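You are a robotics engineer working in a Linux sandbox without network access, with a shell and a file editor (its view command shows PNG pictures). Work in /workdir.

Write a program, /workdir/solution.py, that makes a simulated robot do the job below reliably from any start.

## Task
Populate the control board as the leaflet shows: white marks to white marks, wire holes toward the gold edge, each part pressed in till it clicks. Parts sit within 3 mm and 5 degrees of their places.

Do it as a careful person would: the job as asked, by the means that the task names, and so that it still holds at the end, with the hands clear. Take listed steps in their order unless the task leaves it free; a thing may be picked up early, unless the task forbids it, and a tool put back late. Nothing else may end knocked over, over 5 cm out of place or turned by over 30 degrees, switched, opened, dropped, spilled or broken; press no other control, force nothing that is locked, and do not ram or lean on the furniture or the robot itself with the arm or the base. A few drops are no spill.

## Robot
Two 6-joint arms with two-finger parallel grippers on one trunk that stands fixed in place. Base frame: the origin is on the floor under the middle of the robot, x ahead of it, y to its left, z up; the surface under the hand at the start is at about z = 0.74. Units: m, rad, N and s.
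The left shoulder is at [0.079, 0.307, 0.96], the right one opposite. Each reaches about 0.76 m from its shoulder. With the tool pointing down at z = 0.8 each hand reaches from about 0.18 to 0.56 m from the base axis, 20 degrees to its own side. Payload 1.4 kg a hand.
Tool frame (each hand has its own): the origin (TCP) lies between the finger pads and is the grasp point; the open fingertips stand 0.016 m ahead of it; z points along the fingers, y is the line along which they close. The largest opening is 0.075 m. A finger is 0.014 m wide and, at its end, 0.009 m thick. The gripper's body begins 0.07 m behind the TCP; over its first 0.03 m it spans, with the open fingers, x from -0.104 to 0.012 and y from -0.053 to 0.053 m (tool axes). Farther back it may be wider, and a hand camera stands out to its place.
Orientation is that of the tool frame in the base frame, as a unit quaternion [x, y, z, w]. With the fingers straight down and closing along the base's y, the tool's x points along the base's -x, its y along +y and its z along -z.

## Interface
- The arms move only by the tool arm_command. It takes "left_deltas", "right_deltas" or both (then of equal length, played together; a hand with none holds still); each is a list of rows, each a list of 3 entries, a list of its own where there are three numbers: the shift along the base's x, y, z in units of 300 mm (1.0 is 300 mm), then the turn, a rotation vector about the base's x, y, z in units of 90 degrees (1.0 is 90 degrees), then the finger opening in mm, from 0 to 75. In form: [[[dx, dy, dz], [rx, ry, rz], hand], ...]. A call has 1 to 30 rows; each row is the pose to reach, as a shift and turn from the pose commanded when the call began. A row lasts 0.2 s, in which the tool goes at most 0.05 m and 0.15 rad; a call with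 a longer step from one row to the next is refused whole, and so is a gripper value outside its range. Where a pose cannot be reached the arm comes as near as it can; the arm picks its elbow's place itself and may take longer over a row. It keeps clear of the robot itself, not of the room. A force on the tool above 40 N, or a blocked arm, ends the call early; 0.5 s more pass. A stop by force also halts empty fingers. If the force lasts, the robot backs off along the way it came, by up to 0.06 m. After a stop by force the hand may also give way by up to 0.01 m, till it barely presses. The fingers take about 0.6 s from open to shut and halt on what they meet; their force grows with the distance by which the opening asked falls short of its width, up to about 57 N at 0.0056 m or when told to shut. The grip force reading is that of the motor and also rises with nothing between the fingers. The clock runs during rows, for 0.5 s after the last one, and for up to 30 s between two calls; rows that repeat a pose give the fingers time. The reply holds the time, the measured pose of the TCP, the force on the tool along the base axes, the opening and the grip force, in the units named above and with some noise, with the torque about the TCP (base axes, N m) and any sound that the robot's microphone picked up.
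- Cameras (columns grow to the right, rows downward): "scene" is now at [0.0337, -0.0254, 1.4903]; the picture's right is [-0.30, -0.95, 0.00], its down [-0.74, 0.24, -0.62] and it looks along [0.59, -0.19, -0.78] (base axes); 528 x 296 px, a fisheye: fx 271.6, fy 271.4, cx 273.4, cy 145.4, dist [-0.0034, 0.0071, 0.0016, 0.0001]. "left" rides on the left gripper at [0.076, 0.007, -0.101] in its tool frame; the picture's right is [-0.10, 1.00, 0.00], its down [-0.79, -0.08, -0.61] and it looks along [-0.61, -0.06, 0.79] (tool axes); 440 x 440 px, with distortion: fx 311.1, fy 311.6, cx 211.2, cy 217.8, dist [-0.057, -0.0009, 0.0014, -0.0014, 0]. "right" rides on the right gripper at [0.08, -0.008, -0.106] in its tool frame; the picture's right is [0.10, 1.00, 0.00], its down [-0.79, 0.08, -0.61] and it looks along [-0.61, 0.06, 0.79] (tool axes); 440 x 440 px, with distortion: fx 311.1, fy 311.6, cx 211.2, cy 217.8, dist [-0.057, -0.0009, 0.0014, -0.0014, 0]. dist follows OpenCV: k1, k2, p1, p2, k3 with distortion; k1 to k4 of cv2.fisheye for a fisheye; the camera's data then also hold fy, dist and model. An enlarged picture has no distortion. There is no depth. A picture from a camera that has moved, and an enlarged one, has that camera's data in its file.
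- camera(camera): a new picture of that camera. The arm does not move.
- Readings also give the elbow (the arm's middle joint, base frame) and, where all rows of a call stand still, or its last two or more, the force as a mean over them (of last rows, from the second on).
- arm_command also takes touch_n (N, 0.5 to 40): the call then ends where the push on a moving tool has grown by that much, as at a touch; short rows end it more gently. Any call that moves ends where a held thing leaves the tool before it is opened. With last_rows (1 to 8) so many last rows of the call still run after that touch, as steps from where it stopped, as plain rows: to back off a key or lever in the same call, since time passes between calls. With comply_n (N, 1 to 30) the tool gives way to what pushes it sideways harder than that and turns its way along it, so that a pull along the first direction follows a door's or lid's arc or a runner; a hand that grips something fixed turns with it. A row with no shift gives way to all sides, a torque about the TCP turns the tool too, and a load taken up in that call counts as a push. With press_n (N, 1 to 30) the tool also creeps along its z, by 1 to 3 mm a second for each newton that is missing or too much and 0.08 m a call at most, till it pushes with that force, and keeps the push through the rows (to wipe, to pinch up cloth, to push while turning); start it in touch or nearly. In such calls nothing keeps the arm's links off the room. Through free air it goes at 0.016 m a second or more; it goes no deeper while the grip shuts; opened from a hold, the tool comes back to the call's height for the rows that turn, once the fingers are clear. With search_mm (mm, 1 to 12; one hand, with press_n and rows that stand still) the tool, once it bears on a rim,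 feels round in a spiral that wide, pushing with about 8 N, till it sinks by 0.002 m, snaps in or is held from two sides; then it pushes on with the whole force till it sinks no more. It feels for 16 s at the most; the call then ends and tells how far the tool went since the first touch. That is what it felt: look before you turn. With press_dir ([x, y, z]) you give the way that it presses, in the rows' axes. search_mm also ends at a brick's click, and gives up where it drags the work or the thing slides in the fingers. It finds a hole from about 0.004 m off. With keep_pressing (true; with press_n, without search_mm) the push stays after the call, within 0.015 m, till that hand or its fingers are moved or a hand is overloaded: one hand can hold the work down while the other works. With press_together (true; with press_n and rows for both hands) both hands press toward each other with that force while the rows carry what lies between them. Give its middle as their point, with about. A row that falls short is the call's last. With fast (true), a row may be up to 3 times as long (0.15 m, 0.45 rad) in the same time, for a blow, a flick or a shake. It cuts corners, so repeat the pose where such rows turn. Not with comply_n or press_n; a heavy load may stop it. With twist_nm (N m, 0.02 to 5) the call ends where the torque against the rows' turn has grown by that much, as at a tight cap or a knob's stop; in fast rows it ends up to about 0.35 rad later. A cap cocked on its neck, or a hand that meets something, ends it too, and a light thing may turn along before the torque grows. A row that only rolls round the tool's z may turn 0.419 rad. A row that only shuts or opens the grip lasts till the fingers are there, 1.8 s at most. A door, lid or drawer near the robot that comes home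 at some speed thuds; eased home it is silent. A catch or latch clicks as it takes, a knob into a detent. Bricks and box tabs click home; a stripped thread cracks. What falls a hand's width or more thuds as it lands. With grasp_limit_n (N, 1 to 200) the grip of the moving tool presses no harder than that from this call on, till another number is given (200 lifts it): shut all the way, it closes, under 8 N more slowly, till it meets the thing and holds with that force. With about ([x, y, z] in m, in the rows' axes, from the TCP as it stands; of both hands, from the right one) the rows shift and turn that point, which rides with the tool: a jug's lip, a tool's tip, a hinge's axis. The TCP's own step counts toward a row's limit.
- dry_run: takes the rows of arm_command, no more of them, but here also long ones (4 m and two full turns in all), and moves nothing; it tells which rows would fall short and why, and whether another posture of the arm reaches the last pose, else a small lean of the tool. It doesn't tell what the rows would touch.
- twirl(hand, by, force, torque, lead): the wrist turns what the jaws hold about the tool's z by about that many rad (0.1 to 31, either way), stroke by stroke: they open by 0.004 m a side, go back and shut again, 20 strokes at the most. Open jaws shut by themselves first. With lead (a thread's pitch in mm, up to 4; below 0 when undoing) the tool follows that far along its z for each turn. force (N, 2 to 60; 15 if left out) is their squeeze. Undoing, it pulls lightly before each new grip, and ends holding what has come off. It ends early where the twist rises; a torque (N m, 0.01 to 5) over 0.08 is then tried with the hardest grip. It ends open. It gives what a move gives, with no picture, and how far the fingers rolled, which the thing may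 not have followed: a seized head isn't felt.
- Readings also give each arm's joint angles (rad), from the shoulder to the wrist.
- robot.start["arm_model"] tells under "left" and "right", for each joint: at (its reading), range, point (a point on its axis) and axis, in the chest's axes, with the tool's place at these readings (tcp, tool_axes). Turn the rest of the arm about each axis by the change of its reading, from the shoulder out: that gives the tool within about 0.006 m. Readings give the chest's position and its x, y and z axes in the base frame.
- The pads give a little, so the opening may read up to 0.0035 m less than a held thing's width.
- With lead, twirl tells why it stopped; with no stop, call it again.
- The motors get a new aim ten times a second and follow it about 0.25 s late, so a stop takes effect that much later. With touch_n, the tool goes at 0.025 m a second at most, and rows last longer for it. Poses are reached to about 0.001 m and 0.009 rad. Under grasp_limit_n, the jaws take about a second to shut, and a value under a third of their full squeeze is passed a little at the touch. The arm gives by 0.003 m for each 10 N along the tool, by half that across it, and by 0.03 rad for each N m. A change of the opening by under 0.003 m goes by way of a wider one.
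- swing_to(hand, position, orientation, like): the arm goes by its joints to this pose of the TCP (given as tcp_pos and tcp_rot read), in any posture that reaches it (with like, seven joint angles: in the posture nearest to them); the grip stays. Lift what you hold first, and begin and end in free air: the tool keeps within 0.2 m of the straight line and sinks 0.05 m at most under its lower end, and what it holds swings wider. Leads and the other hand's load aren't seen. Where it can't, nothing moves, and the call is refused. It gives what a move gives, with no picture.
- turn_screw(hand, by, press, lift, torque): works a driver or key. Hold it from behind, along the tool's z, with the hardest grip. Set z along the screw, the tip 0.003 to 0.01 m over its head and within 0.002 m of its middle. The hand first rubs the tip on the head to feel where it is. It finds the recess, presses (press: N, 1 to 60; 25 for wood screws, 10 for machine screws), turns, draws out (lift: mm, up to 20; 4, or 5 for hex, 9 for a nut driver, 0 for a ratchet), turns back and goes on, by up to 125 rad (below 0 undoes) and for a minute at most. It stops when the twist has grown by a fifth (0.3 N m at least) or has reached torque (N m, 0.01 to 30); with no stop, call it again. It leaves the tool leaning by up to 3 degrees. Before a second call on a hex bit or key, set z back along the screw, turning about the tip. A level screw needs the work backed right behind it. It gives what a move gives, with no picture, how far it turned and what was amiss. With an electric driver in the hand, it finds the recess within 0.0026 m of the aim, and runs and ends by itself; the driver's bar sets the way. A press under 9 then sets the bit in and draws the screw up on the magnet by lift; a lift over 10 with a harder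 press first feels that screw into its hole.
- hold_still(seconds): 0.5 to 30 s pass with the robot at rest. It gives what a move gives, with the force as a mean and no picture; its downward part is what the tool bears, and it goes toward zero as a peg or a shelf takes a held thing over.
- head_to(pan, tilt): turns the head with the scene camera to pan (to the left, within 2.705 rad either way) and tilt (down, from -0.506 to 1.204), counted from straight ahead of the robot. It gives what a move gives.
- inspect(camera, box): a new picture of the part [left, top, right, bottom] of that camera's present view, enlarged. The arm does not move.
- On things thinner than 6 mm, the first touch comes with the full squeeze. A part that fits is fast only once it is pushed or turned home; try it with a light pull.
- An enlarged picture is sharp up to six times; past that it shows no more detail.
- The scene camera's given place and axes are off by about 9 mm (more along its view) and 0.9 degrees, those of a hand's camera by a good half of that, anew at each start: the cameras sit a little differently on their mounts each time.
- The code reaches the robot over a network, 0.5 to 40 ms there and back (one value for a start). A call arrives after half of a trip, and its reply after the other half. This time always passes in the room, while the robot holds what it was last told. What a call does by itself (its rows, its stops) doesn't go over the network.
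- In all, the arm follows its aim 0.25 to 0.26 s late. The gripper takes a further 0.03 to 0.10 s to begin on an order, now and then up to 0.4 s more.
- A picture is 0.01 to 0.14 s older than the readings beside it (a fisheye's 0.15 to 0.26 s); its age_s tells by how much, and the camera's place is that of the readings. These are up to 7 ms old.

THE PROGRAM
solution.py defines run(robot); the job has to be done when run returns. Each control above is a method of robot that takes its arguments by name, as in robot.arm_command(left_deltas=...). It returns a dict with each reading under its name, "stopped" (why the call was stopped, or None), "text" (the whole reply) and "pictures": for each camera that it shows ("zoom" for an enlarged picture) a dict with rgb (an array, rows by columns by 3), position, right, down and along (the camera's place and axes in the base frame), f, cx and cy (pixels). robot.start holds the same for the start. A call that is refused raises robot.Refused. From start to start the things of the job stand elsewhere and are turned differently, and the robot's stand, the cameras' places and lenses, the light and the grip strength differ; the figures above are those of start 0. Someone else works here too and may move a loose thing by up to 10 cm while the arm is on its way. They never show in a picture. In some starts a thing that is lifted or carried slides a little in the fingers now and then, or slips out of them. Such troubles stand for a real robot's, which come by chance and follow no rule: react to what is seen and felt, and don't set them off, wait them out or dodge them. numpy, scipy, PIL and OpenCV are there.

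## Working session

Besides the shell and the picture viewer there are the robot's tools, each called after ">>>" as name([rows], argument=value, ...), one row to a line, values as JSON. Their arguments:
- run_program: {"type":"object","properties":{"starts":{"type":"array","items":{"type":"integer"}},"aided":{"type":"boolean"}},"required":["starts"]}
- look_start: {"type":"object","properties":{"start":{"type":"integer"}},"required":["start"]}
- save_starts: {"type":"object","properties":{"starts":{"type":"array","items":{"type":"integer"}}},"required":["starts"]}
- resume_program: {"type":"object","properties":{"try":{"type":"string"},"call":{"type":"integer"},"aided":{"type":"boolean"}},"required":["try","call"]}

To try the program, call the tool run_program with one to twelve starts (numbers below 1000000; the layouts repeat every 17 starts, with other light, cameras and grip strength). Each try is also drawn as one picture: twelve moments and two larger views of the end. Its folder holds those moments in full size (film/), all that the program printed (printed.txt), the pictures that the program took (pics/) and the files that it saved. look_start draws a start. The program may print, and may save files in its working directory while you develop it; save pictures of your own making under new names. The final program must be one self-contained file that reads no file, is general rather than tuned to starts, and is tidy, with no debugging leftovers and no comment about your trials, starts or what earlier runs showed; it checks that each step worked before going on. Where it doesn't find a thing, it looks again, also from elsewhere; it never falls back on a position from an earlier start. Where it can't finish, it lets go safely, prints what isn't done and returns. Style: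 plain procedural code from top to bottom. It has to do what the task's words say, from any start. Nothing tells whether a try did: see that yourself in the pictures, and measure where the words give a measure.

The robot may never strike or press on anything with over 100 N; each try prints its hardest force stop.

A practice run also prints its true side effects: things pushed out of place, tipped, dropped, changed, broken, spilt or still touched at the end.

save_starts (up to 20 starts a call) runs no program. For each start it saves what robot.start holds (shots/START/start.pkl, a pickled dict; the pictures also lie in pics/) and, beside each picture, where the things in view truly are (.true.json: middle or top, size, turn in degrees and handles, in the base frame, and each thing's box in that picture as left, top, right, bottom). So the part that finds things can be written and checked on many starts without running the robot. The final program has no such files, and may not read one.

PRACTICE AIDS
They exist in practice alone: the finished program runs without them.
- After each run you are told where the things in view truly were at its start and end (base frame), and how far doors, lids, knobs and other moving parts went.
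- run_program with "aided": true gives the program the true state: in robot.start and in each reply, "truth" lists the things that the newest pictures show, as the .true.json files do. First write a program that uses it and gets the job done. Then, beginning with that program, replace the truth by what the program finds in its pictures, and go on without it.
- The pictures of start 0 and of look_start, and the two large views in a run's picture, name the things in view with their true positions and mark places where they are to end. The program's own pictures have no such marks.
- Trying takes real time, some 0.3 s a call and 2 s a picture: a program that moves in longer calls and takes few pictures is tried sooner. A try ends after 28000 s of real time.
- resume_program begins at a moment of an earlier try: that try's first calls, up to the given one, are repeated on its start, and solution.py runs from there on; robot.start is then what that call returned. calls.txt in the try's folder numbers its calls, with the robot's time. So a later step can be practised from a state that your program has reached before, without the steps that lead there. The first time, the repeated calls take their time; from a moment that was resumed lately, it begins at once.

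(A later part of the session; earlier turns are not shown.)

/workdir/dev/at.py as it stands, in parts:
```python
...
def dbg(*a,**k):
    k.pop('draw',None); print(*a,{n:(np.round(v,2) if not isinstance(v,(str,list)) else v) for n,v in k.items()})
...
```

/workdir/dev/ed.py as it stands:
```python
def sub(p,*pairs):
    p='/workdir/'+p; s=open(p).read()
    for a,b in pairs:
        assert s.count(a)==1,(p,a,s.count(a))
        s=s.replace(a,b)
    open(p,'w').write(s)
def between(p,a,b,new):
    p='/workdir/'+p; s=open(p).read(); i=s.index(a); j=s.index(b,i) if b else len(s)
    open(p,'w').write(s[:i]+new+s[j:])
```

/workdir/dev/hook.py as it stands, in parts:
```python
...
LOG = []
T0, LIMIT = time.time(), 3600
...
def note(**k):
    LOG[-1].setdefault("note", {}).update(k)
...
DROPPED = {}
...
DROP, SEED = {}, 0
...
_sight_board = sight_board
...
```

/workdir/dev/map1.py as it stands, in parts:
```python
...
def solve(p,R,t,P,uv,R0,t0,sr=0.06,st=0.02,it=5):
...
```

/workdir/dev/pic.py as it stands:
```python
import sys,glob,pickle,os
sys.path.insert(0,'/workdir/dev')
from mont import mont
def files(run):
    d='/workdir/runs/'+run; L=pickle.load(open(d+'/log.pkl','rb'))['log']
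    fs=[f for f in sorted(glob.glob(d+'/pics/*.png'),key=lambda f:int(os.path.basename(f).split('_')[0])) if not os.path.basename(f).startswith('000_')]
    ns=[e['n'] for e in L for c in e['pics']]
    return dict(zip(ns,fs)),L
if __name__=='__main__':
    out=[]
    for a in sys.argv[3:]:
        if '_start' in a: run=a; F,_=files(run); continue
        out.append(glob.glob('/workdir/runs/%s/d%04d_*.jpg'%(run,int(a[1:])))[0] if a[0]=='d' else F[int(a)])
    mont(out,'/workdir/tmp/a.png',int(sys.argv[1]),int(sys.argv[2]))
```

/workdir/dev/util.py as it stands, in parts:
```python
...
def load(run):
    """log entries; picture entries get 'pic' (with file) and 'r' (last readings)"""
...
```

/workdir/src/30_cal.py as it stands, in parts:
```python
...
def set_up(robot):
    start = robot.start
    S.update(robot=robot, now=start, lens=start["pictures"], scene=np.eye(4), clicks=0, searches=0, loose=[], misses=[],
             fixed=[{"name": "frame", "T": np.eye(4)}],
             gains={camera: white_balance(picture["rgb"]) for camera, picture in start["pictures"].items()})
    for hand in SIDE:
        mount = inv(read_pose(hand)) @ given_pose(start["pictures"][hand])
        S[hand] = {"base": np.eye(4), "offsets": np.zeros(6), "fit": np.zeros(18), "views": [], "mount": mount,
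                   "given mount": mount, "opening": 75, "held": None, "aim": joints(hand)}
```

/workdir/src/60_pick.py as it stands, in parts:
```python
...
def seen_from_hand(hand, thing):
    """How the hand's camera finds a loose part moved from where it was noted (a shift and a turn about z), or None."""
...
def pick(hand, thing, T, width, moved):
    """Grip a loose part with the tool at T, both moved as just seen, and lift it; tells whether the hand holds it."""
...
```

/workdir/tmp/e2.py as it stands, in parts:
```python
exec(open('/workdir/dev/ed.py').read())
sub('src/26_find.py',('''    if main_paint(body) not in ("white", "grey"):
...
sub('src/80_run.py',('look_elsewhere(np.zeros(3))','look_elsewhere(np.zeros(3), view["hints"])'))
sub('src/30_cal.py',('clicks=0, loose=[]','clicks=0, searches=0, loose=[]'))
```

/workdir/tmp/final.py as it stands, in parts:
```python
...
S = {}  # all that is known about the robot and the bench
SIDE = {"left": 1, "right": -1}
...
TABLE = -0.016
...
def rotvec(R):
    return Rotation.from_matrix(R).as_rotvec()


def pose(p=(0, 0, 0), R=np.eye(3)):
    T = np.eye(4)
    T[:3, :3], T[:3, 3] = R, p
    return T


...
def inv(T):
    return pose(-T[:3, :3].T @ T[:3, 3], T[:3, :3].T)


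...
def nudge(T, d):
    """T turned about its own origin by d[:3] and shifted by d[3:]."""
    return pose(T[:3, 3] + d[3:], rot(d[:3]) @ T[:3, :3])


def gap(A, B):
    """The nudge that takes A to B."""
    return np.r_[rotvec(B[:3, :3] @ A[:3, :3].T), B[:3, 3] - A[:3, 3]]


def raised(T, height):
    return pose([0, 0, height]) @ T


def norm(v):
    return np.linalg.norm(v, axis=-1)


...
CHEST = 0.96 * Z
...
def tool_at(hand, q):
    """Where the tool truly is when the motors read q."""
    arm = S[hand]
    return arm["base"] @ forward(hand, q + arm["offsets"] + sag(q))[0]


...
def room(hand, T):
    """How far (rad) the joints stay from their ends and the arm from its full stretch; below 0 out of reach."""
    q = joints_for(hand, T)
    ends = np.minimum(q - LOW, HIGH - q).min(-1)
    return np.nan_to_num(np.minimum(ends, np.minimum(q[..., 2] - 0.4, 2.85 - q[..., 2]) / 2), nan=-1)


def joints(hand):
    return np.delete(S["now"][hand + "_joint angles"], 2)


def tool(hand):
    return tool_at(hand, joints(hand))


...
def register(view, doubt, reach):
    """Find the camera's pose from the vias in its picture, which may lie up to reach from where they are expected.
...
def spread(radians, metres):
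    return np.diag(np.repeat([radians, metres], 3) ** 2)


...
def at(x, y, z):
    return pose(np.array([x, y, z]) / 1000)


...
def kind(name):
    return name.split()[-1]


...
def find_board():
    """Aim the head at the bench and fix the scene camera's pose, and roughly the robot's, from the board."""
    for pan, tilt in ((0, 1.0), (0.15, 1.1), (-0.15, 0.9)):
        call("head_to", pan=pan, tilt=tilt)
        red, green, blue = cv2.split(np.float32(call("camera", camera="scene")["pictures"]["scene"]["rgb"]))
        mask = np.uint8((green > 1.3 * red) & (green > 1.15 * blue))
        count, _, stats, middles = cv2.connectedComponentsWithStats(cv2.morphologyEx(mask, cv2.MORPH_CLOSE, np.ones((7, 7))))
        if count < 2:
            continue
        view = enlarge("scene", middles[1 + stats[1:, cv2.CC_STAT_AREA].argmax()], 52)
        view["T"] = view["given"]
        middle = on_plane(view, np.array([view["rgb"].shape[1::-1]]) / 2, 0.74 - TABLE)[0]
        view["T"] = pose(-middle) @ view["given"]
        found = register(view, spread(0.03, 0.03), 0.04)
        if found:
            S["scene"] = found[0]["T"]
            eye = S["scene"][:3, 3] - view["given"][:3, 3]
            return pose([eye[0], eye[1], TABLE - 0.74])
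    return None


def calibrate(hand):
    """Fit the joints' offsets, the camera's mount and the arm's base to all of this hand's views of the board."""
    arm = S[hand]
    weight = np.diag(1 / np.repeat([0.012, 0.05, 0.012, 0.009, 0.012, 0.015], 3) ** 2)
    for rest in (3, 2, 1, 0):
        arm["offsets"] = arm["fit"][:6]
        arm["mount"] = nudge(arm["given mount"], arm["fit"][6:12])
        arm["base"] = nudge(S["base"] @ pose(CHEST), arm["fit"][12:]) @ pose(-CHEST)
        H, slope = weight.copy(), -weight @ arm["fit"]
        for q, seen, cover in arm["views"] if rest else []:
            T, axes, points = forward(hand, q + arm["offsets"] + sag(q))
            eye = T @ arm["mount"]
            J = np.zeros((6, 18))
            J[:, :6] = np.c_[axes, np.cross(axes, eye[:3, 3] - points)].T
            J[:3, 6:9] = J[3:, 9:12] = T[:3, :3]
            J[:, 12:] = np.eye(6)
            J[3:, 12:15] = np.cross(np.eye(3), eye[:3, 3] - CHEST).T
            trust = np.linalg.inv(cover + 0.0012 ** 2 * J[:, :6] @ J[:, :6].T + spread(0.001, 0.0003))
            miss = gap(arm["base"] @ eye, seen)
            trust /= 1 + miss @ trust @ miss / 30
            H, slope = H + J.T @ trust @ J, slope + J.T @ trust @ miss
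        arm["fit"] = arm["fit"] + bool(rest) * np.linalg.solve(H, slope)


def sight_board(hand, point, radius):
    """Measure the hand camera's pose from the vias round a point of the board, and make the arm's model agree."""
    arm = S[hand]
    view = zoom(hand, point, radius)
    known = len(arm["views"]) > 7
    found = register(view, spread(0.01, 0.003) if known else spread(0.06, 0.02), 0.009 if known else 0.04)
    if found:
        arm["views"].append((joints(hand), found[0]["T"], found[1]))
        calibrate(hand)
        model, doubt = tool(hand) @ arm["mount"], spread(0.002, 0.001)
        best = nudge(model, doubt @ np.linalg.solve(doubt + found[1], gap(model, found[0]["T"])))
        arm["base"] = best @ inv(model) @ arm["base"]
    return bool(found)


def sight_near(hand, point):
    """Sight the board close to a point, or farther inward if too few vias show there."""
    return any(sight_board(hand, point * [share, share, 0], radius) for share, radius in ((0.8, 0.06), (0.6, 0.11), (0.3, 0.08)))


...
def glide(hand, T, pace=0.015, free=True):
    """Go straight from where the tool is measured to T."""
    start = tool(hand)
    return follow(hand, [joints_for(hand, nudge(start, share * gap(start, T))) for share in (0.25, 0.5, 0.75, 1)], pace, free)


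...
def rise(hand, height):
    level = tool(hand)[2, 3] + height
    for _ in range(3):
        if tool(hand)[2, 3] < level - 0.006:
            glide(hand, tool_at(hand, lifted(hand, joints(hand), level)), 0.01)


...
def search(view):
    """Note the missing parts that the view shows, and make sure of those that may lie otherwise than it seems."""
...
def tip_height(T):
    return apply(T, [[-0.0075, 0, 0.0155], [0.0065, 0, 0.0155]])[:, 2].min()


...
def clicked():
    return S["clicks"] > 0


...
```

View /workdir/tmp/a.png

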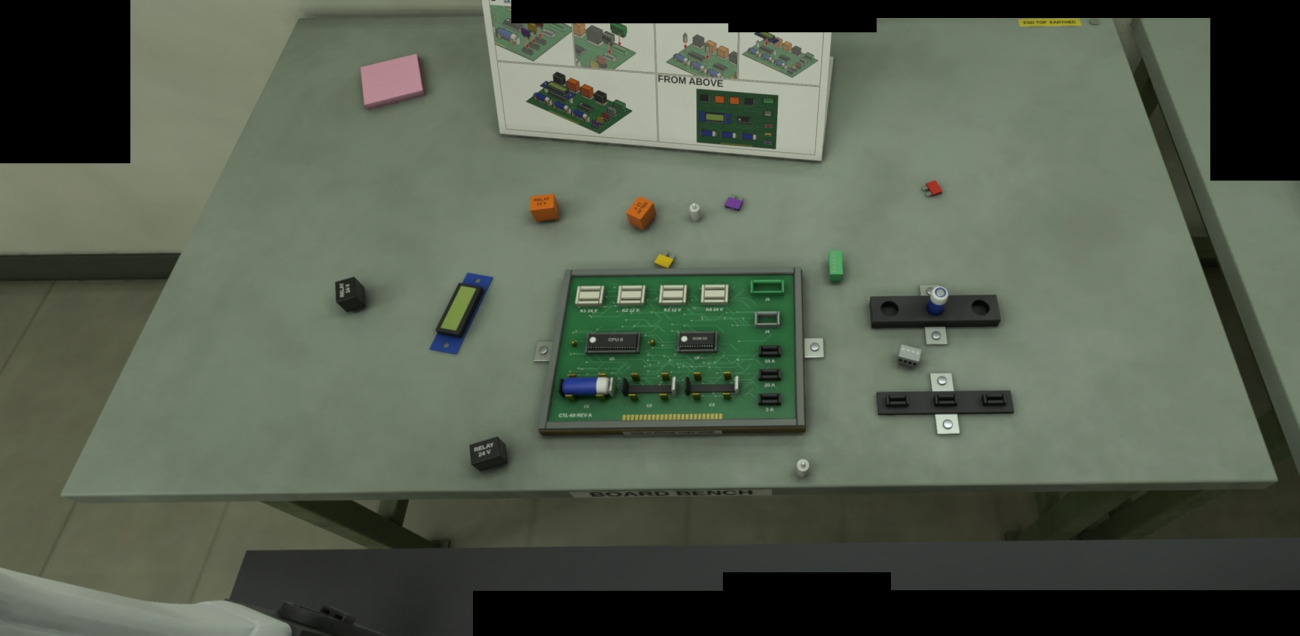

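```bash
cd /workdir; cat src/10_kin.py | sed -n 1,81p; cat dev/hook.py | head -80
```

```text
# ---------------------------------------------------------------- the arms' geometry

LOW = np.array([-2.583, -1.536, 0.035, -1.536, 0.035, -2.059])
HIGH = np.array([3.019, 2.059, 3.054, 1.536, 3.107, 2.059])
DOWN = turn(Y, 180)
CHEST = 0.96 * Z


def forward(hand, q):
    """The tool's pose in the robot's base frame, and each joint's axis and a point on it."""
    s = SIDE[hand]
    links = [([0.06, 0.3 * s, 0.96], -s * Z, 0), ([0.02, 0, 0], Y, 0), ([0, 0, 0.264], Y, np.pi / 2),
             ([0.245, 0, 0.06], Y, np.pi / 2), ([0, 0, -0.074], s * X, np.pi / 2), ([0, 0, 0], s * Z, 0)]
    T, axes, points = np.eye(4), [], []
    for (offset, axis, zero), angle in zip(links, q):
        T = T @ pose(offset, rot(axis * (angle - zero)))
        axes.append(T[:3, :3] @ axis)
        points.append(T[:3, 3])
    return T @ DOWN @ pose([0.044, 0, 0.1663]), np.array(axes), np.array(points)


def backward(hand, T):
    """Joint angles for tool poses (..., 4, 4) in the base frame; NaN where they are out of reach."""
    s = SIDE[hand]
    x, z = T[..., :3, 0], T[..., :3, 2]
    w = T[..., :3, 3] - 0.1663 * z - 0.044 * x - [0.06, 0.3 * s, 0.96]
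    a = np.arctan2(w[..., 1], w[..., 0])
    out = np.stack([np.cos(a), np.sin(a), 0 * a], -1)
    side = np.stack([-np.sin(a), np.cos(a), 0 * a], -1)
    b = np.arctan2(-(z * out).sum(-1), -z[..., 2])
    c = np.arcsin(np.clip((z * side).sum(-1), -1, 1))
    ahead = out * np.cos(b)[..., None] - Z * np.sin(b)[..., None]
    d = np.arctan2((T[..., :3, 1] * ahead).sum(-1) * -1, -(x * ahead).sum(-1))
    r = np.hypot(w[..., 0], w[..., 1]) - 0.02 + 0.074 * np.sin(b)
    h = w[..., 2] + 0.074 * np.cos(b)
    upper, fore = 0.264, np.hypot(0.245, 0.06)
    k = (r * r + h * h - upper ** 2 - fore ** 2) / (2 * upper * fore)
    bend = np.arccos(np.where(np.abs(k) < 1, k, np.nan))
    shoulder = np.arctan2(r, h) - np.arctan2(fore * np.sin(bend), upper + fore * np.cos(bend))
    elbow = bend + np.arctan2(0.06, 0.245)
    return np.stack([-s * a, shoulder, elbow, np.pi + b - shoulder - elbow, np.pi / 2 + s * c, s * d], -1)


def sag(q):
    """How far the wrist's joints give under the gripper's weight."""
    return np.sin(q[..., 1:4].sum(-1, keepdims=True)) * [0, 0, 0, 0.017, 0, 0] + np.cos(q) * [0, 0, 0, 0, 0.008, 0]


def tool_at(hand, q):
    """Where the tool truly is when the motors read q."""
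    arm = S[hand]
    return arm["base"] @ forward(hand, q + arm["offsets"] + sag(q))[0]


def joints_for(hand, T):
    """What the motors read when the tool truly is at T."""
    arm = S[hand]
    q = backward(hand, inv(arm["base"]) @ T) - arm["offsets"]
    return q - sag(q - sag(q))


def room(hand, T):
    """How far (rad) the joints stay from their ends and the arm from its full stretch; below 0 out of reach."""
    q = joints_for(hand, T)
    ends = np.minimum(q - LOW, HIGH - q).min(-1)
    return np.nan_to_num(np.minimum(ends, np.minimum(q[..., 2] - 0.4, 2.85 - q[..., 2]) / 2), nan=-1)


def joints(hand):
    return np.delete(S["now"][hand + "_joint angles"], 2)


def tool(hand):
    return tool_at(hand, joints(hand))


def read_pose(hand):
    now = S["now"]
    return pose(now[hand + "_tcp_pos"], Rotation.from_quat(now[hand + "_tcp_rot"]).as_matrix())


# ======== development logging (not part of the final program)
import pickle, time, os, traceback
LOG = []
T0, LIMIT = time.time(), 3600
_call = call
def call(name, **k):
    t = time.time()
    if t - T0 > LIMIT: raise RuntimeError("dev time limit")
    r = _call(name, **k)
    e = {a: b for a, b in r.items() if a != "pictures"}
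    e["pics"] = {c: {a: b for a, b in p.items() if a != "rgb"} for c, p in r.get("pictures", {}).items()}
    e.update(name=name, args=k, real=time.time() - t, n=len(LOG) + 1, tag=S.get("tag"), scene=S["scene"],
             arms={h: {a: (b.copy() if hasattr(b, "copy") else b) for a, b in S[h].items() if a != "views"} for h in SIDE if h in S})
    LOG.append(e)
    if e.get("heard") or e.get("stopped") or "out of reach" in e.get("text", ""): dbg("      !", e.get("heard"), e.get("stopped"), [l for l in e["text"].split("\n") if "out of reach" in l])
    if len(LOG) % 100 == 0: pickle.dump({"log": LOG}, open("log.pkl", "wb"))
    return r
def note(**k):
    LOG[-1].setdefault("note", {}).update(k)
def snapshot():
    return pickle.dumps({k: v for k, v in S.items() if k not in ("robot", "now")})
_run = run
def run(robot):
    np.set_printoptions(precision=2, suppress=True, linewidth=200)
    try:
        _run(robot)
    except Exception:
        print(traceback.format_exc()[-250:]); dbg("CRASH", traceback.format_exc().replace("\n", " | "))
    finally:
        pickle.dump({"start": {a: b for a, b in robot.start.items() if a != "pictures"}, "log": LOG, "S": snapshot()}, open("log.pkl", "wb"))
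SHOTS = []
def dbg(tag, *a, draw=None, **k):
    def f(v): return "%.2f" % v if isinstance(v, (float, np.floating)) else str(np.round(v, 1)) if isinstance(v, np.ndarray) else str(v)
    line = " ".join([str(len(LOG)), tag, *map(str, a), *(n + "=" + f(v) for n, v in k.items())])
    if draw is not None:
        view, name, T = draw
        im = cv2.resize(np.ascontiguousarray(view["rgb"][..., ::-1]), None, fx=1.5, fy=1.5)
        for p in project(view, outline(view, SHAPES[name], T)[0]): cv2.circle(im, tuple(np.int32(((p + 0.5) * 1.5 - 0.5) * 16).tolist()), 12, (0, 0, 255), -1, cv2.LINE_AA, 4)
        cv2.imwrite("d%04d_%s.jpg" % (len(LOG), tag), im)
    open("dbg.txt", "a").write(line + "\n")
def sounds():
    return S["now"].get("heard"), S["now"]["stopped"]
def truth_check(hand, goal, name=None):
    if "truth" not in S["robot"].start: return
    est = goal if name else held_pose(hand); name = name or S[hand]["held"]["name"]
    call("camera", camera=hand); tr = LOG[-1].get("truth", [])
    B = np.r_[np.round((-S["base"][:2, 3] - [0.34, 0.02]) / 0.05) * 0.05 + [0.34, 0.02], 0.756]; m = apply(est, SHAPES[name]["middle"])
    t = min(tr, key=lambda t: norm(np.array(t["centre"]) - B - m), default=None)
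    if t: dbg("   truth", t["name"], off_est=(np.array(t["centre"]) - B - m) * 1e3, off_goal=(np.array(t["centre"]) - B - apply(goal, SHAPES[name]["middle"])) * 1e3, yaw=t.get("yaw"), tilt=t.get("tilt"))
def fallen_truth(name, T):
    if "truth" not in S["robot"].start: return
    B = np.r_[np.round((-S["base"][:2, 3] - [0.34, 0.02]) / 0.05) * 0.05 + [0.34, 0.02], 0.756]; m = apply(T, SHAPES[name]["middle"])
    t = min(LOG[-1].get("truth", []), key=lambda t: norm(np.array(t["centre"]) - B - m), default=None)
    if t: dbg("   truth", t["name"], off_est=(np.array(t["centre"]) - B - m) * 1e3, yaw=t.get("yaw"), tilt=t.get("tilt"), est_tilt=np.degrees(np.arccos(T[2, 2])))
DROPPED = {}
def trouble(hand, name, goal):
    if "rng" not in DROPPED:
        DROPPED["rng"] = np.random.default_rng(int(1e4 * sum(abs(x) for x in S["robot"].start["left_tcp_pos"])) + SEED)
    key, rng = tuple(np.round(goal[:2, 3], 3)), DROPPED["rng"]
    if key in DROPPED or not holds(hand) or seating_pose(hand, goal) is None: return
    DROPPED[key] = 1
    if rng.random() > DROP.get(kind(name), 0): return
    T = seating_pose(hand, goal) @ S[hand]["held"]["grasp"]
    for _ in range(30):
        U = pose(np.r_[np.clip(goal[:2, 3] + rng.normal(0, 0.03, 2), [-0.08, -0.12], [0.08, 0.12]) - goal[:2, 3], rng.uniform(0.015, 0.045)]) @ T
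        if room(hand, U) > 0.05 and path_clearance(hand, [joints_for(hand, U)] * 1 + [joints_for(hand, raised(U, 0.01))]) > 0.008: break
    else: return
    travel(hand, U)
    dbg("DROP", at=apply(held_pose(hand), SHAPES[name]["middle"]) * 1e3)
    set_fingers(hand, 1000 * S[hand]["held"]["width"] + 8); call("hold_still", seconds=0.5)
DROP, SEED = {}, 0
def skip(name): return kind(name) in SKIP
SKIP = []
def go_on(name):
    print("FAILED", name)
    if not DROP or any(S[h]["held"] for h in SIDE): return False
    for thing in [thing for thing in S["loose"] if thing["name"] == name][:1]:
        S["loose"] = [other for other in S["loose"] if other is not thing]; S["fixed"].append(thing)
    return True
```

```bash
cd /workdir; cat > tmp/t8.py <<'E'
exec(open('/workdir/dev/at.py').read())
import re,copy
rows=[];chis=[]
for d in sorted(glob.glob('/workdir/runs/0*_start*')):
    b=os.path.basename(d)
    if not os.path.exists(d+'/log.pkl') or int(b[:3])<38: continue
    P=pickle.load(open(d+'/log.pkl','rb'))
    if 'S' not in P: continue
    L=P['log']; S0=pickle.loads(P['S']); lines=open(d+'/dbg.txt').read().split('\n')
    nl={l.split()[2]:int(re.search(r'n=(\d+)',l).group(1)) for l in lines if ' learnt ' in l}
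    if len(nl)<2: continue
    S.clear(); S.update(S0); M={}
    for h in SIDE:
        V=S0[h]['views']; S[h]=dict(S0[h],views=V[:nl[h]],fit=np.zeros(18))
        for _ in range(3): calibrate(h)
        M[h,'a']=dict(S[h])
        for q,seen,cover in V[nl[h]:]:
            g=gap(tool_at(h,q)@S[h]['mount'],seen); chis.append((norm(g[:2])*1e3,b,h))
    for l in lines:
        m=re.match(r'(\d+) down miss=\[(.*)\] height=([\d.]+)',l)
        if not m or float(m.group(3))>2.4: continue
        n=int(m.group(1)); e=L[n-1]; h='left' if 'left_deltas' in e['args'] else 'right'
        S['now']=e; A=e['arms'][h]; out=[]
        for arm in (M[h,'a'],dict(A,base=nudge(S0['base']@pose(CHEST),A['fit'][12:])@pose(-CHEST)),A):
            S[h]=arm; out.append((tip_height(tool(h))-TABLE)*1e3)
        rows.append((b,n,*out,*tool(h)[:2,3]*1e3))
R=np.array([r[2:5] for r in rows if r[0] not in('042_start111','040_start93')]); print(len(R),R.mean(0),R.std(0),np.percentile(R,[2,98],axis=0))
for r in rows:
    if r[0] in('042_start111','040_start93'): print(r[0],r[1],np.round(r[2:],1))
c=np.array([x[0] for x in chis if x[1] not in('042_start111','040_start93')]); print(np.percentile(c,[50,90,99,100]))
for k in('042_start111','040_start93'): print([round(x[0]) for x in chis if x[1]==k])
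E
OMP_NUM_THREADS=1 timeout 550 python3 tmp/t8.py
```

```text
317 [2.028  1.5943 1.6886] [1.5367 1.5635 1.5887] [[ 0.3173 -0.1465 -0.2451]
 [ 4.1801  3.9395  4.2062]]
042_start111 472 [   1.    -3.6   -6.4   -1.3 -197. ]
042_start111 487 [  13.7    3.3   -2.4 -104.4 -441.5]
042_start111 511 [  14.     3.6   -2.1 -104.3 -443.3]
042_start111 535 [  13.2    2.9   -2.8 -105.3 -440.2]
042_start111 692 [  12.5    2.1   -3.6  -72.5 -432.8]
042_start111 716 [  12.8    2.3   -3.3  -75.6 -432.4]
[ 2.6989  5.1892  7.9563 61.2101]
[1, 3, 4, 1, 2, 1, 0, 3, 2, 2, 21, 22, 22, 21, 21, 22, 22, 23, 22, 22, 22, 1, 1, 21, 20, 18, 19, 19, 21, 21, 23, 23, 20, 22, 19]
[2, 3, 4, 5, 1, 6, 4, 5, 2, 2, 26, 30, 32, 35, 35, 31, 31, 33, 32, 34, 2, 31, 34]
```

```bash
cd /workdir; cat > tmp/t9.py <<'E'
import glob,re
for f in sorted(glob.glob('runs/0[34]*_start*/dbg.txt')):
    L=open(f).read().split('\n'); part=None; seg=[]
    for l in L:
        if '=====' in l: part=l.split('=====')[1].strip(); seg=[]
        if 'shut gap' in l: seg=[]
        if re.search(r' (wiggle|stands|thumb|DROP) ',l): seg.append(' '.join(l.split()[1:])[:55])
        if 'left clicked=False' in l and any('wiggle' in s for s in seg): print(f.split('/')[1],l.split()[0],part,seg)
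E
python3 tmp/t9.py | cut -c1-330; grep -h " stands " runs/0[34]*/dbg.txt | wc -l; grep -h " wiggle " runs/03[7-9]*/dbg.txt runs/04*/dbg.txt | sed 's/.*=//' | sort -n | awk '{a[int($1)]++} END{for(k in a) print k,a[k]}' | sort -n | tr '\n' ';'
```

```text
032_start40 599 purple fuse ['wiggle travel=2.39', 'stands score=0.64 miss=[-0.3 -4.5 2.7] turned=70.54']
036_start42 612 orange relay ['wiggle travel=5.10', 'stands score=0.91 miss=[-0.3 -0.5 2.5] turned=212.70']
039_start76 848 spacer ['wiggle travel=2.95']
041_start101 96 long chip ['wiggle travel=4.78', 'stands score=0.52 miss=[-3.3 0.1 -1.1] turned=88.84']
042_start111 128 short chip ['wiggle travel=3.86', 'stands score=0.80 miss=[ 0.9 -3.9 -0.7] turned=41.09']
91
1 3;2 21;3 15;4 39;5 6;6 1;7 2;9 1;10 3;12 2;13 2;14 4;15 1;
```

```bash
cd /workdir; cp -r src tmp/src_042; cat > tmp/e1.py <<'E'
exec(open('/workdir/dev/ed.py').read())
sub('src/30_cal.py',
('''        arm["fit"] = arm["fit"] + bool(rest) * np.linalg.solve(H, slope)
''','''        arm["fit"] = arm["fit"] + bool(rest) * np.linalg.solve(H, slope)
    arm["bench base"] = arm["base"]
'''),
('''    if found:
        arm["views"].append((joints(hand), found[0]["T"], found[1]))
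        calibrate(hand)
        model, doubt = tool(hand) @ arm["mount"], spread(0.002, 0.001)
        best = nudge(model, doubt @ np.linalg.solve(doubt + found[1], gap(model, found[0]["T"])))
        arm["base"] = best @ inv(model) @ arm["base"]
    return bool(found)
''','''    if found:
        on_bench = arm["bench base"] @ inv(arm["base"]) @ view["T"]
        rocked = known and norm(gap(on_bench, found[0]["T"])[:2]) > 0.012
        if not rocked:
            arm["views"].append((joints(hand), found[0]["T"], found[1]))
            calibrate(hand)
        model, doubt = tool(hand) @ arm["mount"], spread(0.01, 0.003) if rocked else spread(0.002, 0.001)
        best = nudge(model, doubt @ np.linalg.solve(doubt + found[1], gap(model, found[0]["T"])))
        arm["base"] = arm["board base"] = best @ inv(model) @ arm["base"]
        dbg("rocked", hand, by=gap(on_bench, found[0]["T"]) * 1e3) if rocked else None
    dbg("board", ok=False) if not found else None
    return bool(found)
'''),
('''    """Measure the hand camera's pose from the vias round a point of the board, and make the arm's model agree."""
''','''    """Measure the hand camera's pose from the vias round a point of the board, and make the arm's model agree.

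    The board lies loose in its frame. If it has been rocked out of level, the view isn't used for calibrating.
    """
'''),
('''    """Sight the board close to a point, or farther inward if too few vias show there."""
    return any(sight_board(hand, point * [share, share, 0], radius) for share, radius in ((0.8, 0.06), (0.6, 0.11), (0.3, 0.08)))
''','''    """Sight the board close to a point; if too few vias show there, farther inward, and then from higher up."""
    for height in (0, 0.06):
        rise(hand, height)
        for share, radius, wide in ((0.8, 0.06, False), (0.6, 0.11, False), (0.3, 0.08, False), (0.5, 0.09, True)):
            if sight_board(hand, point * [share, share, 0], radius, wide):
                return True
    return False


def near_board(point):
    return (abs(point[:2]) < [0.1, 0.14]).all()


def work_at(hand, point):
    """Reckon the arm's place from the board's last sighting or from the bench, whichever the point belongs to."""
    S[hand]["base"] = S[hand]["board base" if near_board(point) else "bench base"]
'''),
('def sight_board(hand, point, radius):','def sight_board(hand, point, radius, wide=False):'),
('''    found = register(view, spread(0.01, 0.003) if known else spread(0.06, 0.02), 0.009 if known else 0.04)
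''','''    found = register(view, spread(0.06, 0.02), 0.04) if wide or not known else register(view, spread(0.01, 0.003), 0.009)
'''))
E
grep -n 'ok=False\|"board"' src/*.py dev/hook.py | head; cat dev/final.py; cat mk.sh
```

```text
dev/hook.py:91:    if not ok and len(S[hand]["views"]) > 7: dbg("board", ok=False)
"""Builds solution.py from src without the development statements."""
import ast,glob,re,sys
DEV={'dbg','note','truth_check','fallen_truth','trouble','keep_case'}
text=''.join(open(f).read() for f in sorted(glob.glob('/workdir/src/*.py')))
lines=text.split('\n'); drop=set()
for node in ast.walk(ast.parse(text)):
    if isinstance(node,ast.Expr) and isinstance(node.value,ast.Call) and getattr(node.value.func,'id',None) in DEV:
        assert lines[node.lineno-1].lstrip().startswith(node.value.func.id),lines[node.lineno-1]
        drop|=set(range(node.lineno-1,node.end_lineno))
text='\n'.join(l for i,l in enumerate(lines) if i not in drop)
text=re.sub(r'\n{2,}(# -{20})',r'\n\n\n\1',text); text=re.sub(r'\n{4,}','\n\n\n',text).rstrip()+'\n'
tree=ast.parse(text)
used={n.id for n in ast.walk(tree) if isinstance(n,ast.Name) and isinstance(n.ctx,ast.Load)}
assert not used&DEV
for n in tree.body:
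    names=[n.name] if isinstance(n,ast.FunctionDef) else [m.id for t in getattr(n,'targets',[]) for m in ast.walk(t) if isinstance(m,ast.Name)]
    for name in names:
        if name not in used and name!='run': print('unused',name)
import builtins
top={m.id for n in tree.body if not isinstance(n,ast.FunctionDef) for m in ast.walk(n) if isinstance(m,ast.Name) and isinstance(m.ctx,ast.Store)}|{n.name for n in tree.body if isinstance(n,ast.FunctionDef)}|{(a.asname or a.name) for n in tree.body if isinstance(n,(ast.Import,ast.ImportFrom)) for a in n.names}|set(dir(builtins))
for f in tree.body:
    if isinstance(f,ast.FunctionDef):
        st={m.id for m in ast.walk(f) if isinstance(m,ast.Name) and isinstance(m.ctx,ast.Store)}|{m.arg for m in ast.walk(f) if isinstance(m,ast.arg)}|{m.name for m in ast.walk(f) if isinstance(m,ast.ExceptHandler)}
        ld={m.id for m in ast.walk(f) if isinstance(m,ast.Name) and isinstance(m.ctx,ast.Load)}
        for v in st-ld-{'_',None}: print('unused local',f.name,v)
        for v in ld-st-top: print('UNDEFINED',f.name,v)
open(sys.argv[1] if len(sys.argv)>1 else '/workdir/solution.py','w').write(text)
print(text.count('\n'),'lines; longest',max(map(len,text.split('\n'))),'; over 130:',sum(len(l)>130 for l in text.split('\n')))
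#!/bin/bash
# usage: mk.sh file...  -> solution.py = src + given dev files + hook
cd /workdir; cat src/*.py "$@" dev/hook.py > solution.py; python3 -c "import ast;ast.parse(open('solution.py').read())"
```

```bash
cd /workdir; sed -n 80,100p dev/hook.py; python3 - <<'E'
s=open('tmp/e1.py').read()
s=s.replace('''        dbg("rocked", hand, by=gap(on_bench, found[0]["T"]) * 1e3) if rocked else None
    dbg("board", ok=False) if not found else None
''','''        note(rocked=rocked and gap(on_bench, found[0]["T"]) * 1e3)
''')
s+='''
sub('src/30_cal.py',('''+"'''"+'''        S[hand] = {"base": np.eye(4), "offsets": np.zeros(6), "fit": np.zeros(18), "views": [], "mount": mount,
                   "given mount": mount, "opening": 75, "held": None, "aim": joints(hand)}'''+"'''"+','+"'''"+'''        S[hand] = {"base": np.eye(4), "offsets": np.zeros(6), "fit": np.zeros(18), "views": [], "mount": mount,
                   "given mount": mount, "opening": 75, "held": None, "aim": joints(hand)}'''+"'''"+'''))
sub('src/80_run.py',('        S[hand]["base"] = S["base"]\\n','        S[hand].update(dict.fromkeys(("base", "bench base", "board base"), S["base"]))\\n'),
 ('cost + 3.5 * sum(','cost + 1.75 * sum('),
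 ("""        elif pick(hand, thing, T, width, moved):
""","""        elif pick(hand, thing, T, width, moved):
            failed.append(T)  # should it come to this grasp again, the way on from it has failed
"""),
 ("""            failed.append(T)
            S["misses"]""","""            failed += [T, T]
            S["misses"]"""))
sub('src/40_room.py',("""    for _ in range(3 if room(hand, T) > 0 else 0):
""","""    work_at(hand, T[:3, 3])
    for _ in range(3 if room(hand, T) > 0 else 0):
"""))
sub('src/60_pick.py',("""    if (abs(point[:2]) < [0.11, 0.15]).all():
""","""    work_at(hand, point)
    if near_board(point):
"""),("""    if (abs(T[:2, 3]) < [0.1, 0.14]).all():
""","""    if near_board(T[:3, 3]):
"""),
("""    moved = seen_from_hand(hand, thing)
""","""    moved = seen_from_hand(hand, thing)
    looks = thing["looks"] = thing.get("looks", 0) + 1  # the two hands may go on differing about where it lies
"""),
("> 0.009 or norm(rotvec(moved[:3, :3])) > 0.2:","> 0.009 * looks or norm(rotvec(moved[:3, :3])) > 0.2 * looks:"))
'''
exec(s)
E
grep -n "failed" src/50_plan.py src/80_run.py
```

```text
    return True
def keep_case(views, thing):
    B = np.r_[np.round((-S["base"][:2, 3] - [0.34, 0.02]) / 0.05) * 0.05 + [0.34, 0.02], 0.756]
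    truth = [dict(t, m=np.array(t["centre"]) - B) for e in LOG[-6:] for t in e.get("truth", [])]
    slim = [{k: v for k, v in view.items() if k in ("rgb", "f", "c", "T", "table", "fingers")} for view in views]
    pickle.dump(dict(views=slim, thing=thing, fixed=S["fixed"], loose=[t for t in S["loose"] if t is not thing], base=S["base"], truth=truth), open("case%04d.pkl" % len(LOG), "wb"))
_place = place
def place(name, goal): return _place(name, goal) or go_on(name)
_sight_board = sight_board
def sight_board(hand, point, radius):
    ok = _sight_board(hand, point, radius)
    if not ok and len(S[hand]["views"]) > 7: dbg("board", ok=False)
    return ok
src/50_plan.py:229:def drag_choice(thing, goal, limit, failed):
src/50_plan.py:248:    costs += 20 * norm(shifts) + 15000 * climbs[fits] + 6 * sum(norm(middle + shifts - T[:3, 3]) < 0.025 for T in failed)
src/80_run.py:31:def next_move(name, goal, failed):
src/80_run.py:38:    choices = [(cost + 1.75 * sum(norm(gap(T, other) * [1, 1, 1, 30, 30, 30]) < 0.35 for other in failed), hand, T, width, thing)
src/80_run.py:43:        choice = drag_choice(tight, goal, min(cost - 3, 99), failed)
src/80_run.py:76:    failed, looks = [], 0
src/80_run.py:78:        move = next_move(name, goal, failed)
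src/80_run.py:90:            failed.append(pose(middle_of(thing) + shift))
src/80_run.py:94:            failed.append(T)  # should it come to this grasp again, the way on from it has failed
src/80_run.py:99:            failed += [T, T]
```

```bash
cd /workdir; python3 - <<'E'
exec(open('/workdir/dev/ed.py').read())
sub('dev/hook.py',('''def sight_board(hand, point, radius):
    ok = _sight_board(hand, point, radius)
    if not ok and len(S[hand]["views"]) > 7: dbg("board", ok=False)
    return ok
''','''def sight_board(hand, point, radius, wide=False):
    ok = _sight_board(hand, point, radius, wide)
    if not ok and len(S[hand]["views"]) > 7: dbg("board", ok=False)
    if ok and wide: dbg("widesight")
    if ok and LOG[-1]["note"]["rocked"] is not False and np.ndim(LOG[-1]["note"]["rocked"]): dbg("rocked", hand, by=LOG[-1]["note"]["rocked"])
    return ok
ROCK = True
_let_go = let_go
def let_go(hand, least=0):
    if ROCK and clicked() and "rock" not in DROPPED and kind(S[hand]["held"]["name"]) in ("relay", "capacitor"):
        DROPPED["rock"] = 1; T = tool(hand); a = DROPPED["rng"].integers(4) * np.pi / 2; d = 0.007 * np.array([np.cos(a), np.sin(a), 0])
        dbg("ROCK", d=d * 1e3)
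        glide(hand, raised(T, 0.012), 0.005); glide(hand, pose(d) @ raised(T, 0.012), 0.005); glide(hand, pose(d) @ raised(T, 0.003), 0.005); S["clicks"] = 1
    _let_go(hand, least)
'''))
E
./mk.sh; cat dev/sum.py; python3 dev/final.py tmp/final.py
```

```text
import sys,glob,re,collections
for d in sorted(glob.glob('/workdir/runs/%s_start*'%sys.argv[1]),key=lambda d:int(d.split('start')[1])):
    L=[l.split() for l in open(d+'/dbg.txt')]; parts=[]; cur=None
    for l in L:
        if l[1]=='=====': cur=collections.Counter(); cur['name']=''.join(w[:3] for w in l[2:]); cur['n']=l[0]; parts.append(cur)
        elif cur is not None:
            k=l[1]
            if k=='!': k='pop' if 'pop' in l[2] else 'snap' if l[2]=='snap' else 'reach' if 'reach' in ' '.join(l) else 'stop' if l[2]=='None' else l[2]
            if k=='left': k='noclick' if 'False' in l[2] else 'ok'
            if k=='board' and 'False' in l[2]: k='nosight'
            if k=='grasp':
                ch=[float(x) for x in re.findall(r'-?[\d.]+(?:e[-+]\d+)?',' '.join(l).split('change=')[1])]
                if (ch[3]**2+ch[5]**2)**.5>4.5: cur['slid']+=1
                if float(l[2].split('=')[1])<0.5: cur['lowscore']+=1
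            cur[k]+=1
    out=[]
    for p in parts:
        f=['%s%d'%(k,p[k]) for k,lim in (('noclick',0),('pop',0),('LOST',0),('wiggle',0),('regrip',0),('stop',0),('reach',0),('survey',0),('nosight',1),('slid',0),('lowscore',0),('pivot',1),('layover',1),('snap',1),('entered',6),('thumb',0),('DROP',0),('closer',0),('elsewhere',0),('thud',0),('drag',0)) if p[k]>lim]
        if not p['ok'] and not p['noclick']: f.append('FAILED')
        if f: out.append('%s@%s:%s'%(p['name'],p['n'],','.join(f)))
    print(d.split('/')[-1],len(parts),' '.join(out),'|',open(d+'/printed.txt').read().strip()[-200:])
unused local survey hints
2079 lines; longest 147 ; over 130: 15
```

>>> run_program(starts=[99,107,111])

```text
start 99: the program ran to its end; ended at 1197 s after 730 calls; force stops 0; side effects: none; picture: runs/043_start99/film.png
truly, at the start (base frame, m): long chip middle [0.42, 0.341, 0.745], turned 2.0 degrees; short chip middle [0.436, 0.121, 0.745], turned 116.0 degrees; round blue capacitor middle [0.43, -0.31, 0.767], turned -144.0 degrees; round blue capacitor middle [0.43, -0.36, 0.767], turned -144.0 degrees; round blue capacitor middle [0.43, -0.41, 0.767], turned -144.0 degrees; black plug-in relay middle [0.29, 0.194, 0.755], turned 44.0 degrees; orange plug-in relay middle [0.322, 0.099, 0.755], turned 109.0 degrees; orange plug-in relay middle [0.407, 0.249, 0.755], turned 54.0 degrees; black plug-in relay middle [0.276, -0.01, 0.755], turned 81.0 degrees; red plug-in fuse middle [0.516, -0.249, 0.743], turned -53.0 degrees; yellow plug-in fuse middle [0.614, -0.08, 0.743], turned 148.0 degrees; purple plug-in fuse middle [0.564, -0.436, 0.743], turned 24.0 degrees; green terminal plug middle [0.472, -0.275, 0.751], turned -91.0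 degrees; grey terminal plug middle [0.552, -0.086, 0.751], turned 42.0 degrees; white spacer middle [0.267, 0.097, 0.754], turned 105.0 degrees; white spacer middle [0.434, -0.248, 0.754], turned 126.0 degrees
truly, at the end (base frame, m): short chip middle [0.39, -0.102, 0.761], turned -90.0 degrees; round blue capacitor middle [0.338, -0.12, 0.766], turned -90.0 degrees; round blue capacitor middle [0.338, -0.057, 0.767], turned -90.0 degrees; round blue capacitor middle [0.338, 0.007, 0.766], turned -90.0 degrees; black plug-in relay middle [0.448, -0.119, 0.772], turned 90.0 degrees; orange plug-in relay middle [0.448, -0.026, 0.772], turned 90.0 degrees; orange plug-in relay middle [0.448, -0.072, 0.772], turned 90.0 degrees; black plug-in relay middle [0.448, 0.02, 0.772], turned 90.0 degrees; red plug-in fuse middle [0.378, -0.179, 0.767], turned 90.0 degrees; yellow plug-in fuse middle [0.351, -0.179, 0.767], turned 90.0 degrees; green terminal plug middle [0.456, -0.176, 0.768], turned -90.0 degrees; grey terminal plug middle [0.416, -0.176, 0.768], turned -90.0 degrees; white spacer middle [0.39, 0.03, 0.77], turned 164.0 degrees; white spacer middle [0.39, -0.054, 0.77], turned -99.0 degrees; display module middle [0.39, -0.012, 0.783], turned 90.0 degrees

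start 107: the program ran to its end; ended at 1085 s after 652 calls; force stops 1, the hardest at 40 N; side effects: none; picture: runs/043_start107/film.png
truly, at the start (base frame, m): long chip middle [0.33, 0.318, 0.745], turned 79.0 degrees; short chip middle [0.283, 0.283, 0.745], turned 129.0 degrees; round blue capacitor middle [0.43, -0.16, 0.767], turned -144.0 degrees; round blue capacitor middle [0.43, -0.21, 0.767], turned -144.0 degrees; round blue capacitor middle [0.43, -0.26, 0.767], turned -144.0 degrees; black plug-in relay middle [0.454, 0.253, 0.755], turned -150.0 degrees; orange plug-in relay middle [0.472, 0.337, 0.755], turned -127.0 degrees; orange plug-in relay middle [0.377, 0.262, 0.755], turned -46.0 degrees; black plug-in relay middle [0.426, 0.392, 0.755], turned -100.0 degrees; red plug-in fuse middle [0.617, -0.197, 0.743], turned -46.0 degrees; yellow plug-in fuse middle [0.299, -0.314, 0.743], turned -37.0 degrees; purple plug-in fuse middle [0.257, -0.175, 0.743], turned -25.0 degrees; green terminal plug middle [0.263, -0.108, 0.751], turned -25.0 degrees; grey terminal plug middle [0.566, -0.075, 0.751], turned 31.0 degrees; white spacer middle [0.378, -0.133, 0.754], turned 135.0 degrees; white spacer middle [0.522, -0.11, 0.754], turned 118.0 degrees
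truly, at the end (base frame, m): long chip middle [0.39, 0.138, 0.763], turned -90.0 degrees; short chip middle [0.39, 0.048, 0.763], turned -90.0 degrees; round blue capacitor middle [0.338, 0.094, 0.767], turned -90.0 degrees; round blue capacitor middle [0.338, 0.03, 0.767], turned -90.0 degrees; round blue capacitor middle [0.338, 0.158, 0.767], turned -90.0 degrees; black plug-in relay middle [0.448, 0.033, 0.772], turned 90.0 degrees; orange plug-in relay middle [0.448, 0.124, 0.772], turned -90.0 degrees; orange plug-in relay middle [0.448, 0.078, 0.772], turned -90.0 degrees; black plug-in relay middle [0.447, 0.17, 0.772], turned -90.0 degrees; red plug-in fuse middle [0.378, -0.029, 0.767], turned 90.0 degrees; purple plug-in fuse middle [0.324, -0.029, 0.767], turned 90.0 degrees; green terminal plug middle [0.456, -0.026, 0.768], turned -90.0 degrees; grey terminal plug middle [0.416, -0.026, 0.768], turned -90.0 degrees; white spacer middle [0.39, 0.18, 0.77], turned 135.0 degrees; white spacer middle [0.39, 0.096, 0.77], turned 150.0 degrees; display module middle [0.39, 0.138, 0.783], turned -90.0 degrees

start 111: the program ran to its end; ended at 1019 s after 622 calls; force stops 0; side effects: none; picture: runs/043_start111/film.png
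truly, at the start (base frame, m): long chip middle [0.387, 0.157, 0.745], turned -21.0 degrees; short chip middle [0.399, 0.252, 0.745], turned -105.0 degrees; round blue capacitor middle [0.53, -0.26, 0.767], turned -144.0 degrees; round blue capacitor middle [0.53, -0.31, 0.767], turned -144.0 degrees; round blue capacitor middle [0.53, -0.36, 0.767], turned -144.0 degrees; black plug-in relay middle [0.665, 0.052, 0.755], turned -22.0 degrees; orange plug-in relay middle [0.545, 0.346, 0.755], turned 144.0 degrees; orange plug-in relay middle [0.542, 0.191, 0.755], turned 106.0 degrees; black plug-in relay middle [0.457, 0.236, 0.755], turned 93.0 degrees; red plug-in fuse middle [0.49, -0.23, 0.743], turned 45.0 degrees; yellow plug-in fuse middle [0.451, -0.291, 0.745], turned 123.0 degrees; purple plug-in fuse middle [0.419, -0.431, 0.743], turned 126.0 degrees; green terminal plug middle [0.378, -0.204, 0.751], turned -161.0 degrees; grey terminal plug middle [0.623, -0.195, 0.751], turned 74.0 degrees; white spacer middle [0.517, 0.149, 0.754], turned 65.0 degrees; display module middle [0.628, 0.245, 0.745], turned -84.0 degrees
truly, at the end (base frame, m): long chip middle [0.49, 0.039, 0.762], turned -90.0 degrees; short chip middle [0.49, -0.052, 0.763], turned -89.0 degrees; round blue capacitor middle [0.438, -0.07, 0.766], turned -90.0 degrees; round blue capacitor middle [0.438, -0.006, 0.766], turned -90.0 degrees; round blue capacitor middle [0.438, 0.058, 0.766], turned -90.0 degrees; black plug-in relay middle [0.547, -0.068, 0.772], turned -90.0 degrees; orange plug-in relay middle [0.547, 0.024, 0.772], turned 90.0 degrees; orange plug-in relay middle [0.547, -0.022, 0.772], turned 90.0 degrees; black plug-in relay middle [0.547, 0.07, 0.772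], turned 91.0 degrees; green terminal plug middle [0.556, -0.126, 0.768], turned -90.0 degrees; white spacer middle [0.49, -0.004, 0.77], turned -98.0 degrees; white spacer middle [0.49, 0.08, 0.77], turned -114.0 degrees; display module middle [0.49, 0.038, 0.783], turned 90.0 degrees
```

```bash
cd /workdir; python3 dev/sum.py 043 | cut -c1-300; for s in 99 107 111; do grep -A8 " ROCK" runs/043_start$s/dbg.txt | cut -c1-150 | head -3; grep -c rocked runs/043_start$s/dbg.txt; done; grep -B12 -A6 "stopped" runs/043_start107/dbg.txt | cut -c1-200
```

```text
043_start99 17 lonchi@64:wiggle1,thumb1 shochi@104:wiggle1,slid1,thumb1 cap@233:wiggle1,slid1,thumb1 redfus@395:LOST1,stop1,survey1,layover2 | 
043_start107 17 shochi@88:wiggle1 purfus@451:stop1 | 
043_start111 17  | 
165 ROCK d=[7. 0. 0.]
170 layover (np.int64(239), np.int64(1), np.int64(12))
171 choice right cost=1.28 tilt=-35.00 width=18.00 at=[ 180.  -220.    -6.9]
0
129 ROCK d=[0. 7. 0.]
134 layover (np.int64(10), np.int64(1), np.int64(13))
135 choice right cost=1.28 tilt=-35.00 width=18.00 at=[180.  -60.   -6.9]
0
122 ROCK d=[7. 0. 0.]
127 layover (np.int64(10), np.int64(0), np.int64(13))
128 choice right cost=1.28 tilt=-35.00 width=18.00 at=[-100.   200.    -6.9]
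0
492    wipe force=1.64 miss=[ 0.1 -0.1 -0.3] past=-2.99 felt=[ 4.   1.9 -0.7]
493    wipe force=1.55 miss=[-0.2 -0.2 -0. ] past=-0.76 felt=[ 2.9  1.7 -1.4]
494    wipe force=1.74 miss=[ 0.5 -0.2  0.1] past=0.52 felt=[ 1.9  0.9 -0.9]
499 grasp score=0.65 change=[-3.2 48.   1.4  0.9 -0.1 -0.9]
499 pivoted angle=22.75 tool=-44.62 hinge=[-3.9  0.  13.2]
502 grasp score=0.68 change=[ 2.2 -1.  -0.2  0.4 -0.1 -0.5]
506 entered miss=[1.8 2.  7.5] tilt=-22.69
510 entered miss=[-0.7  0.1  6.9] tilt=-22.69
511 pressed force=5 miss=[-0.6  0.5  0.7 -1.  -0.6  4.3] felt=[ 1.5 -0.2  6.9]
512       ! snap None ["right hand out of reach, approached as far as the arm can: row 2 (row 2: the arm would meet the robot's body; short by 0.006 m and 0.017 rad)"]
512 pressed force=12 miss=[-0.6  1.1 -1.1 -1.1 -0.7  0.6] felt=[-0.6  0.5  9.1]
513 eased miss=[-0.6  1.1 -1.1 -1.1 -0.7  0.6] felt=[ 0.6  0.  10.6]
514       ! None stopped in row 1 (right hand): the force on the tool passed its limit at 40 N (the readings are from after the stop); the commanded pose is now the measured one []
515 left clicked=True
515 ===== grey plug
516 choice right cost=3.66 tilt=-25.00 width=15.00 at=[ 176.6 -145.3   -4.9]
519 seen grey plug score=0.82 shift=[2.2 0.8 0.4] yaw=-0.77
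521 down miss=[-0.   0.8  1.5 -0.8  1.5 -0.4] height=7.60 spare=10
522 shut gap=13.60 width=15.00
```

```bash
cd /workdir; cat > tmp/t10.py <<'E'
exec(open('/workdir/dev/at.py').read())
import collections
R=[];drops=[]
for d in sorted(glob.glob('/workdir/runs/04*_start*')):
    b=os.path.basename(d); P=pickle.load(open(d+'/log.pkl','rb')); L=P['log']; now=None
    for e in L:
        if e['name']=='arm_command' and now is not None:
            for h in SIDE:
                if h+'_deltas' in e['args'] and e['arms'][h]['held'] and 'left_tcp_pos' in e:
                    S[h]=e['arms'][h]; S['now']=now; T0=tool(h); nm=kind(S[h]['held']['name'])
                    rows=e['args'][h+'_deltas']
                    if now[h+'_finger_gap']<0.0015 or rows[-1][2]>0: continue
                    for r in rows:
                        p=T0[:3,3]+0.3*np.array(r[0]); R.append((p[0],p[1],p[2],nm=='capacitor'))
                    if 'left the tool' in str(e['stopped']) or e[h+'_finger_gap']<0.0015:
                        S['now']=e; drops.append((b,e['n'],nm,np.round(tool(h)[:3,3]*1e3)))
        if 'left_tcp_pos' in e: now=e
R=np.array(R); n=len(glob.glob('/workdir/runs/04*_start*')); print(n,'runs; held rows per run',len(R)/n)
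for nm,m in(('all',R[:,3]>=0),('cap',R[:,3]>0)):
    Q=R[m]; print(nm,len(Q)/n,'x<',{t:round((Q[:,0]<t).mean(),3) for t in(-0.07,-0.09,-0.12,-0.15)},'z>',{t:round((Q[:,2]>t).mean(),3) for t in(0.05,0.07,0.09,0.12,0.15)})
for x in drops: print(*x)
E
OMP_NUM_THREADS=1 timeout 550 python3 tmp/t10.py
```

```text
39 runs; held rows per run 1284.974358974359
all 1284.974358974359 x< {-0.07: np.float64(0.118), -0.09: np.float64(0.07), -0.12: np.float64(0.026), -0.15: np.float64(0.011)} z> {0.05: np.float64(0.328), 0.07: np.float64(0.14), 0.09: np.float64(0.067), 0.12: np.float64(0.009), 0.15: np.float64(0.0)}
cap 256.8974358974359 x< {-0.07: np.float64(0.153), -0.09: np.float64(0.11), -0.12: np.float64(0.04), -0.15: np.float64(0.022)} z> {0.05: np.float64(0.448), 0.07: np.float64(0.203), 0.09: np.float64(0.097), 0.12: np.float64(0.012), 0.15: np.float64(0.0)}
040_start78 592 display [107. 122.  74.]
040_start85 239 relay [-29. 367. 100.]
042_start107 765 fuse [ -39. -114.   37.]
042_start109 389 fuse [ -21. -423.   15.]
042_start115 197 capacitor [ -54. -237.   88.]
043_start99 407 fuse [ 143. -176.   14.]
```

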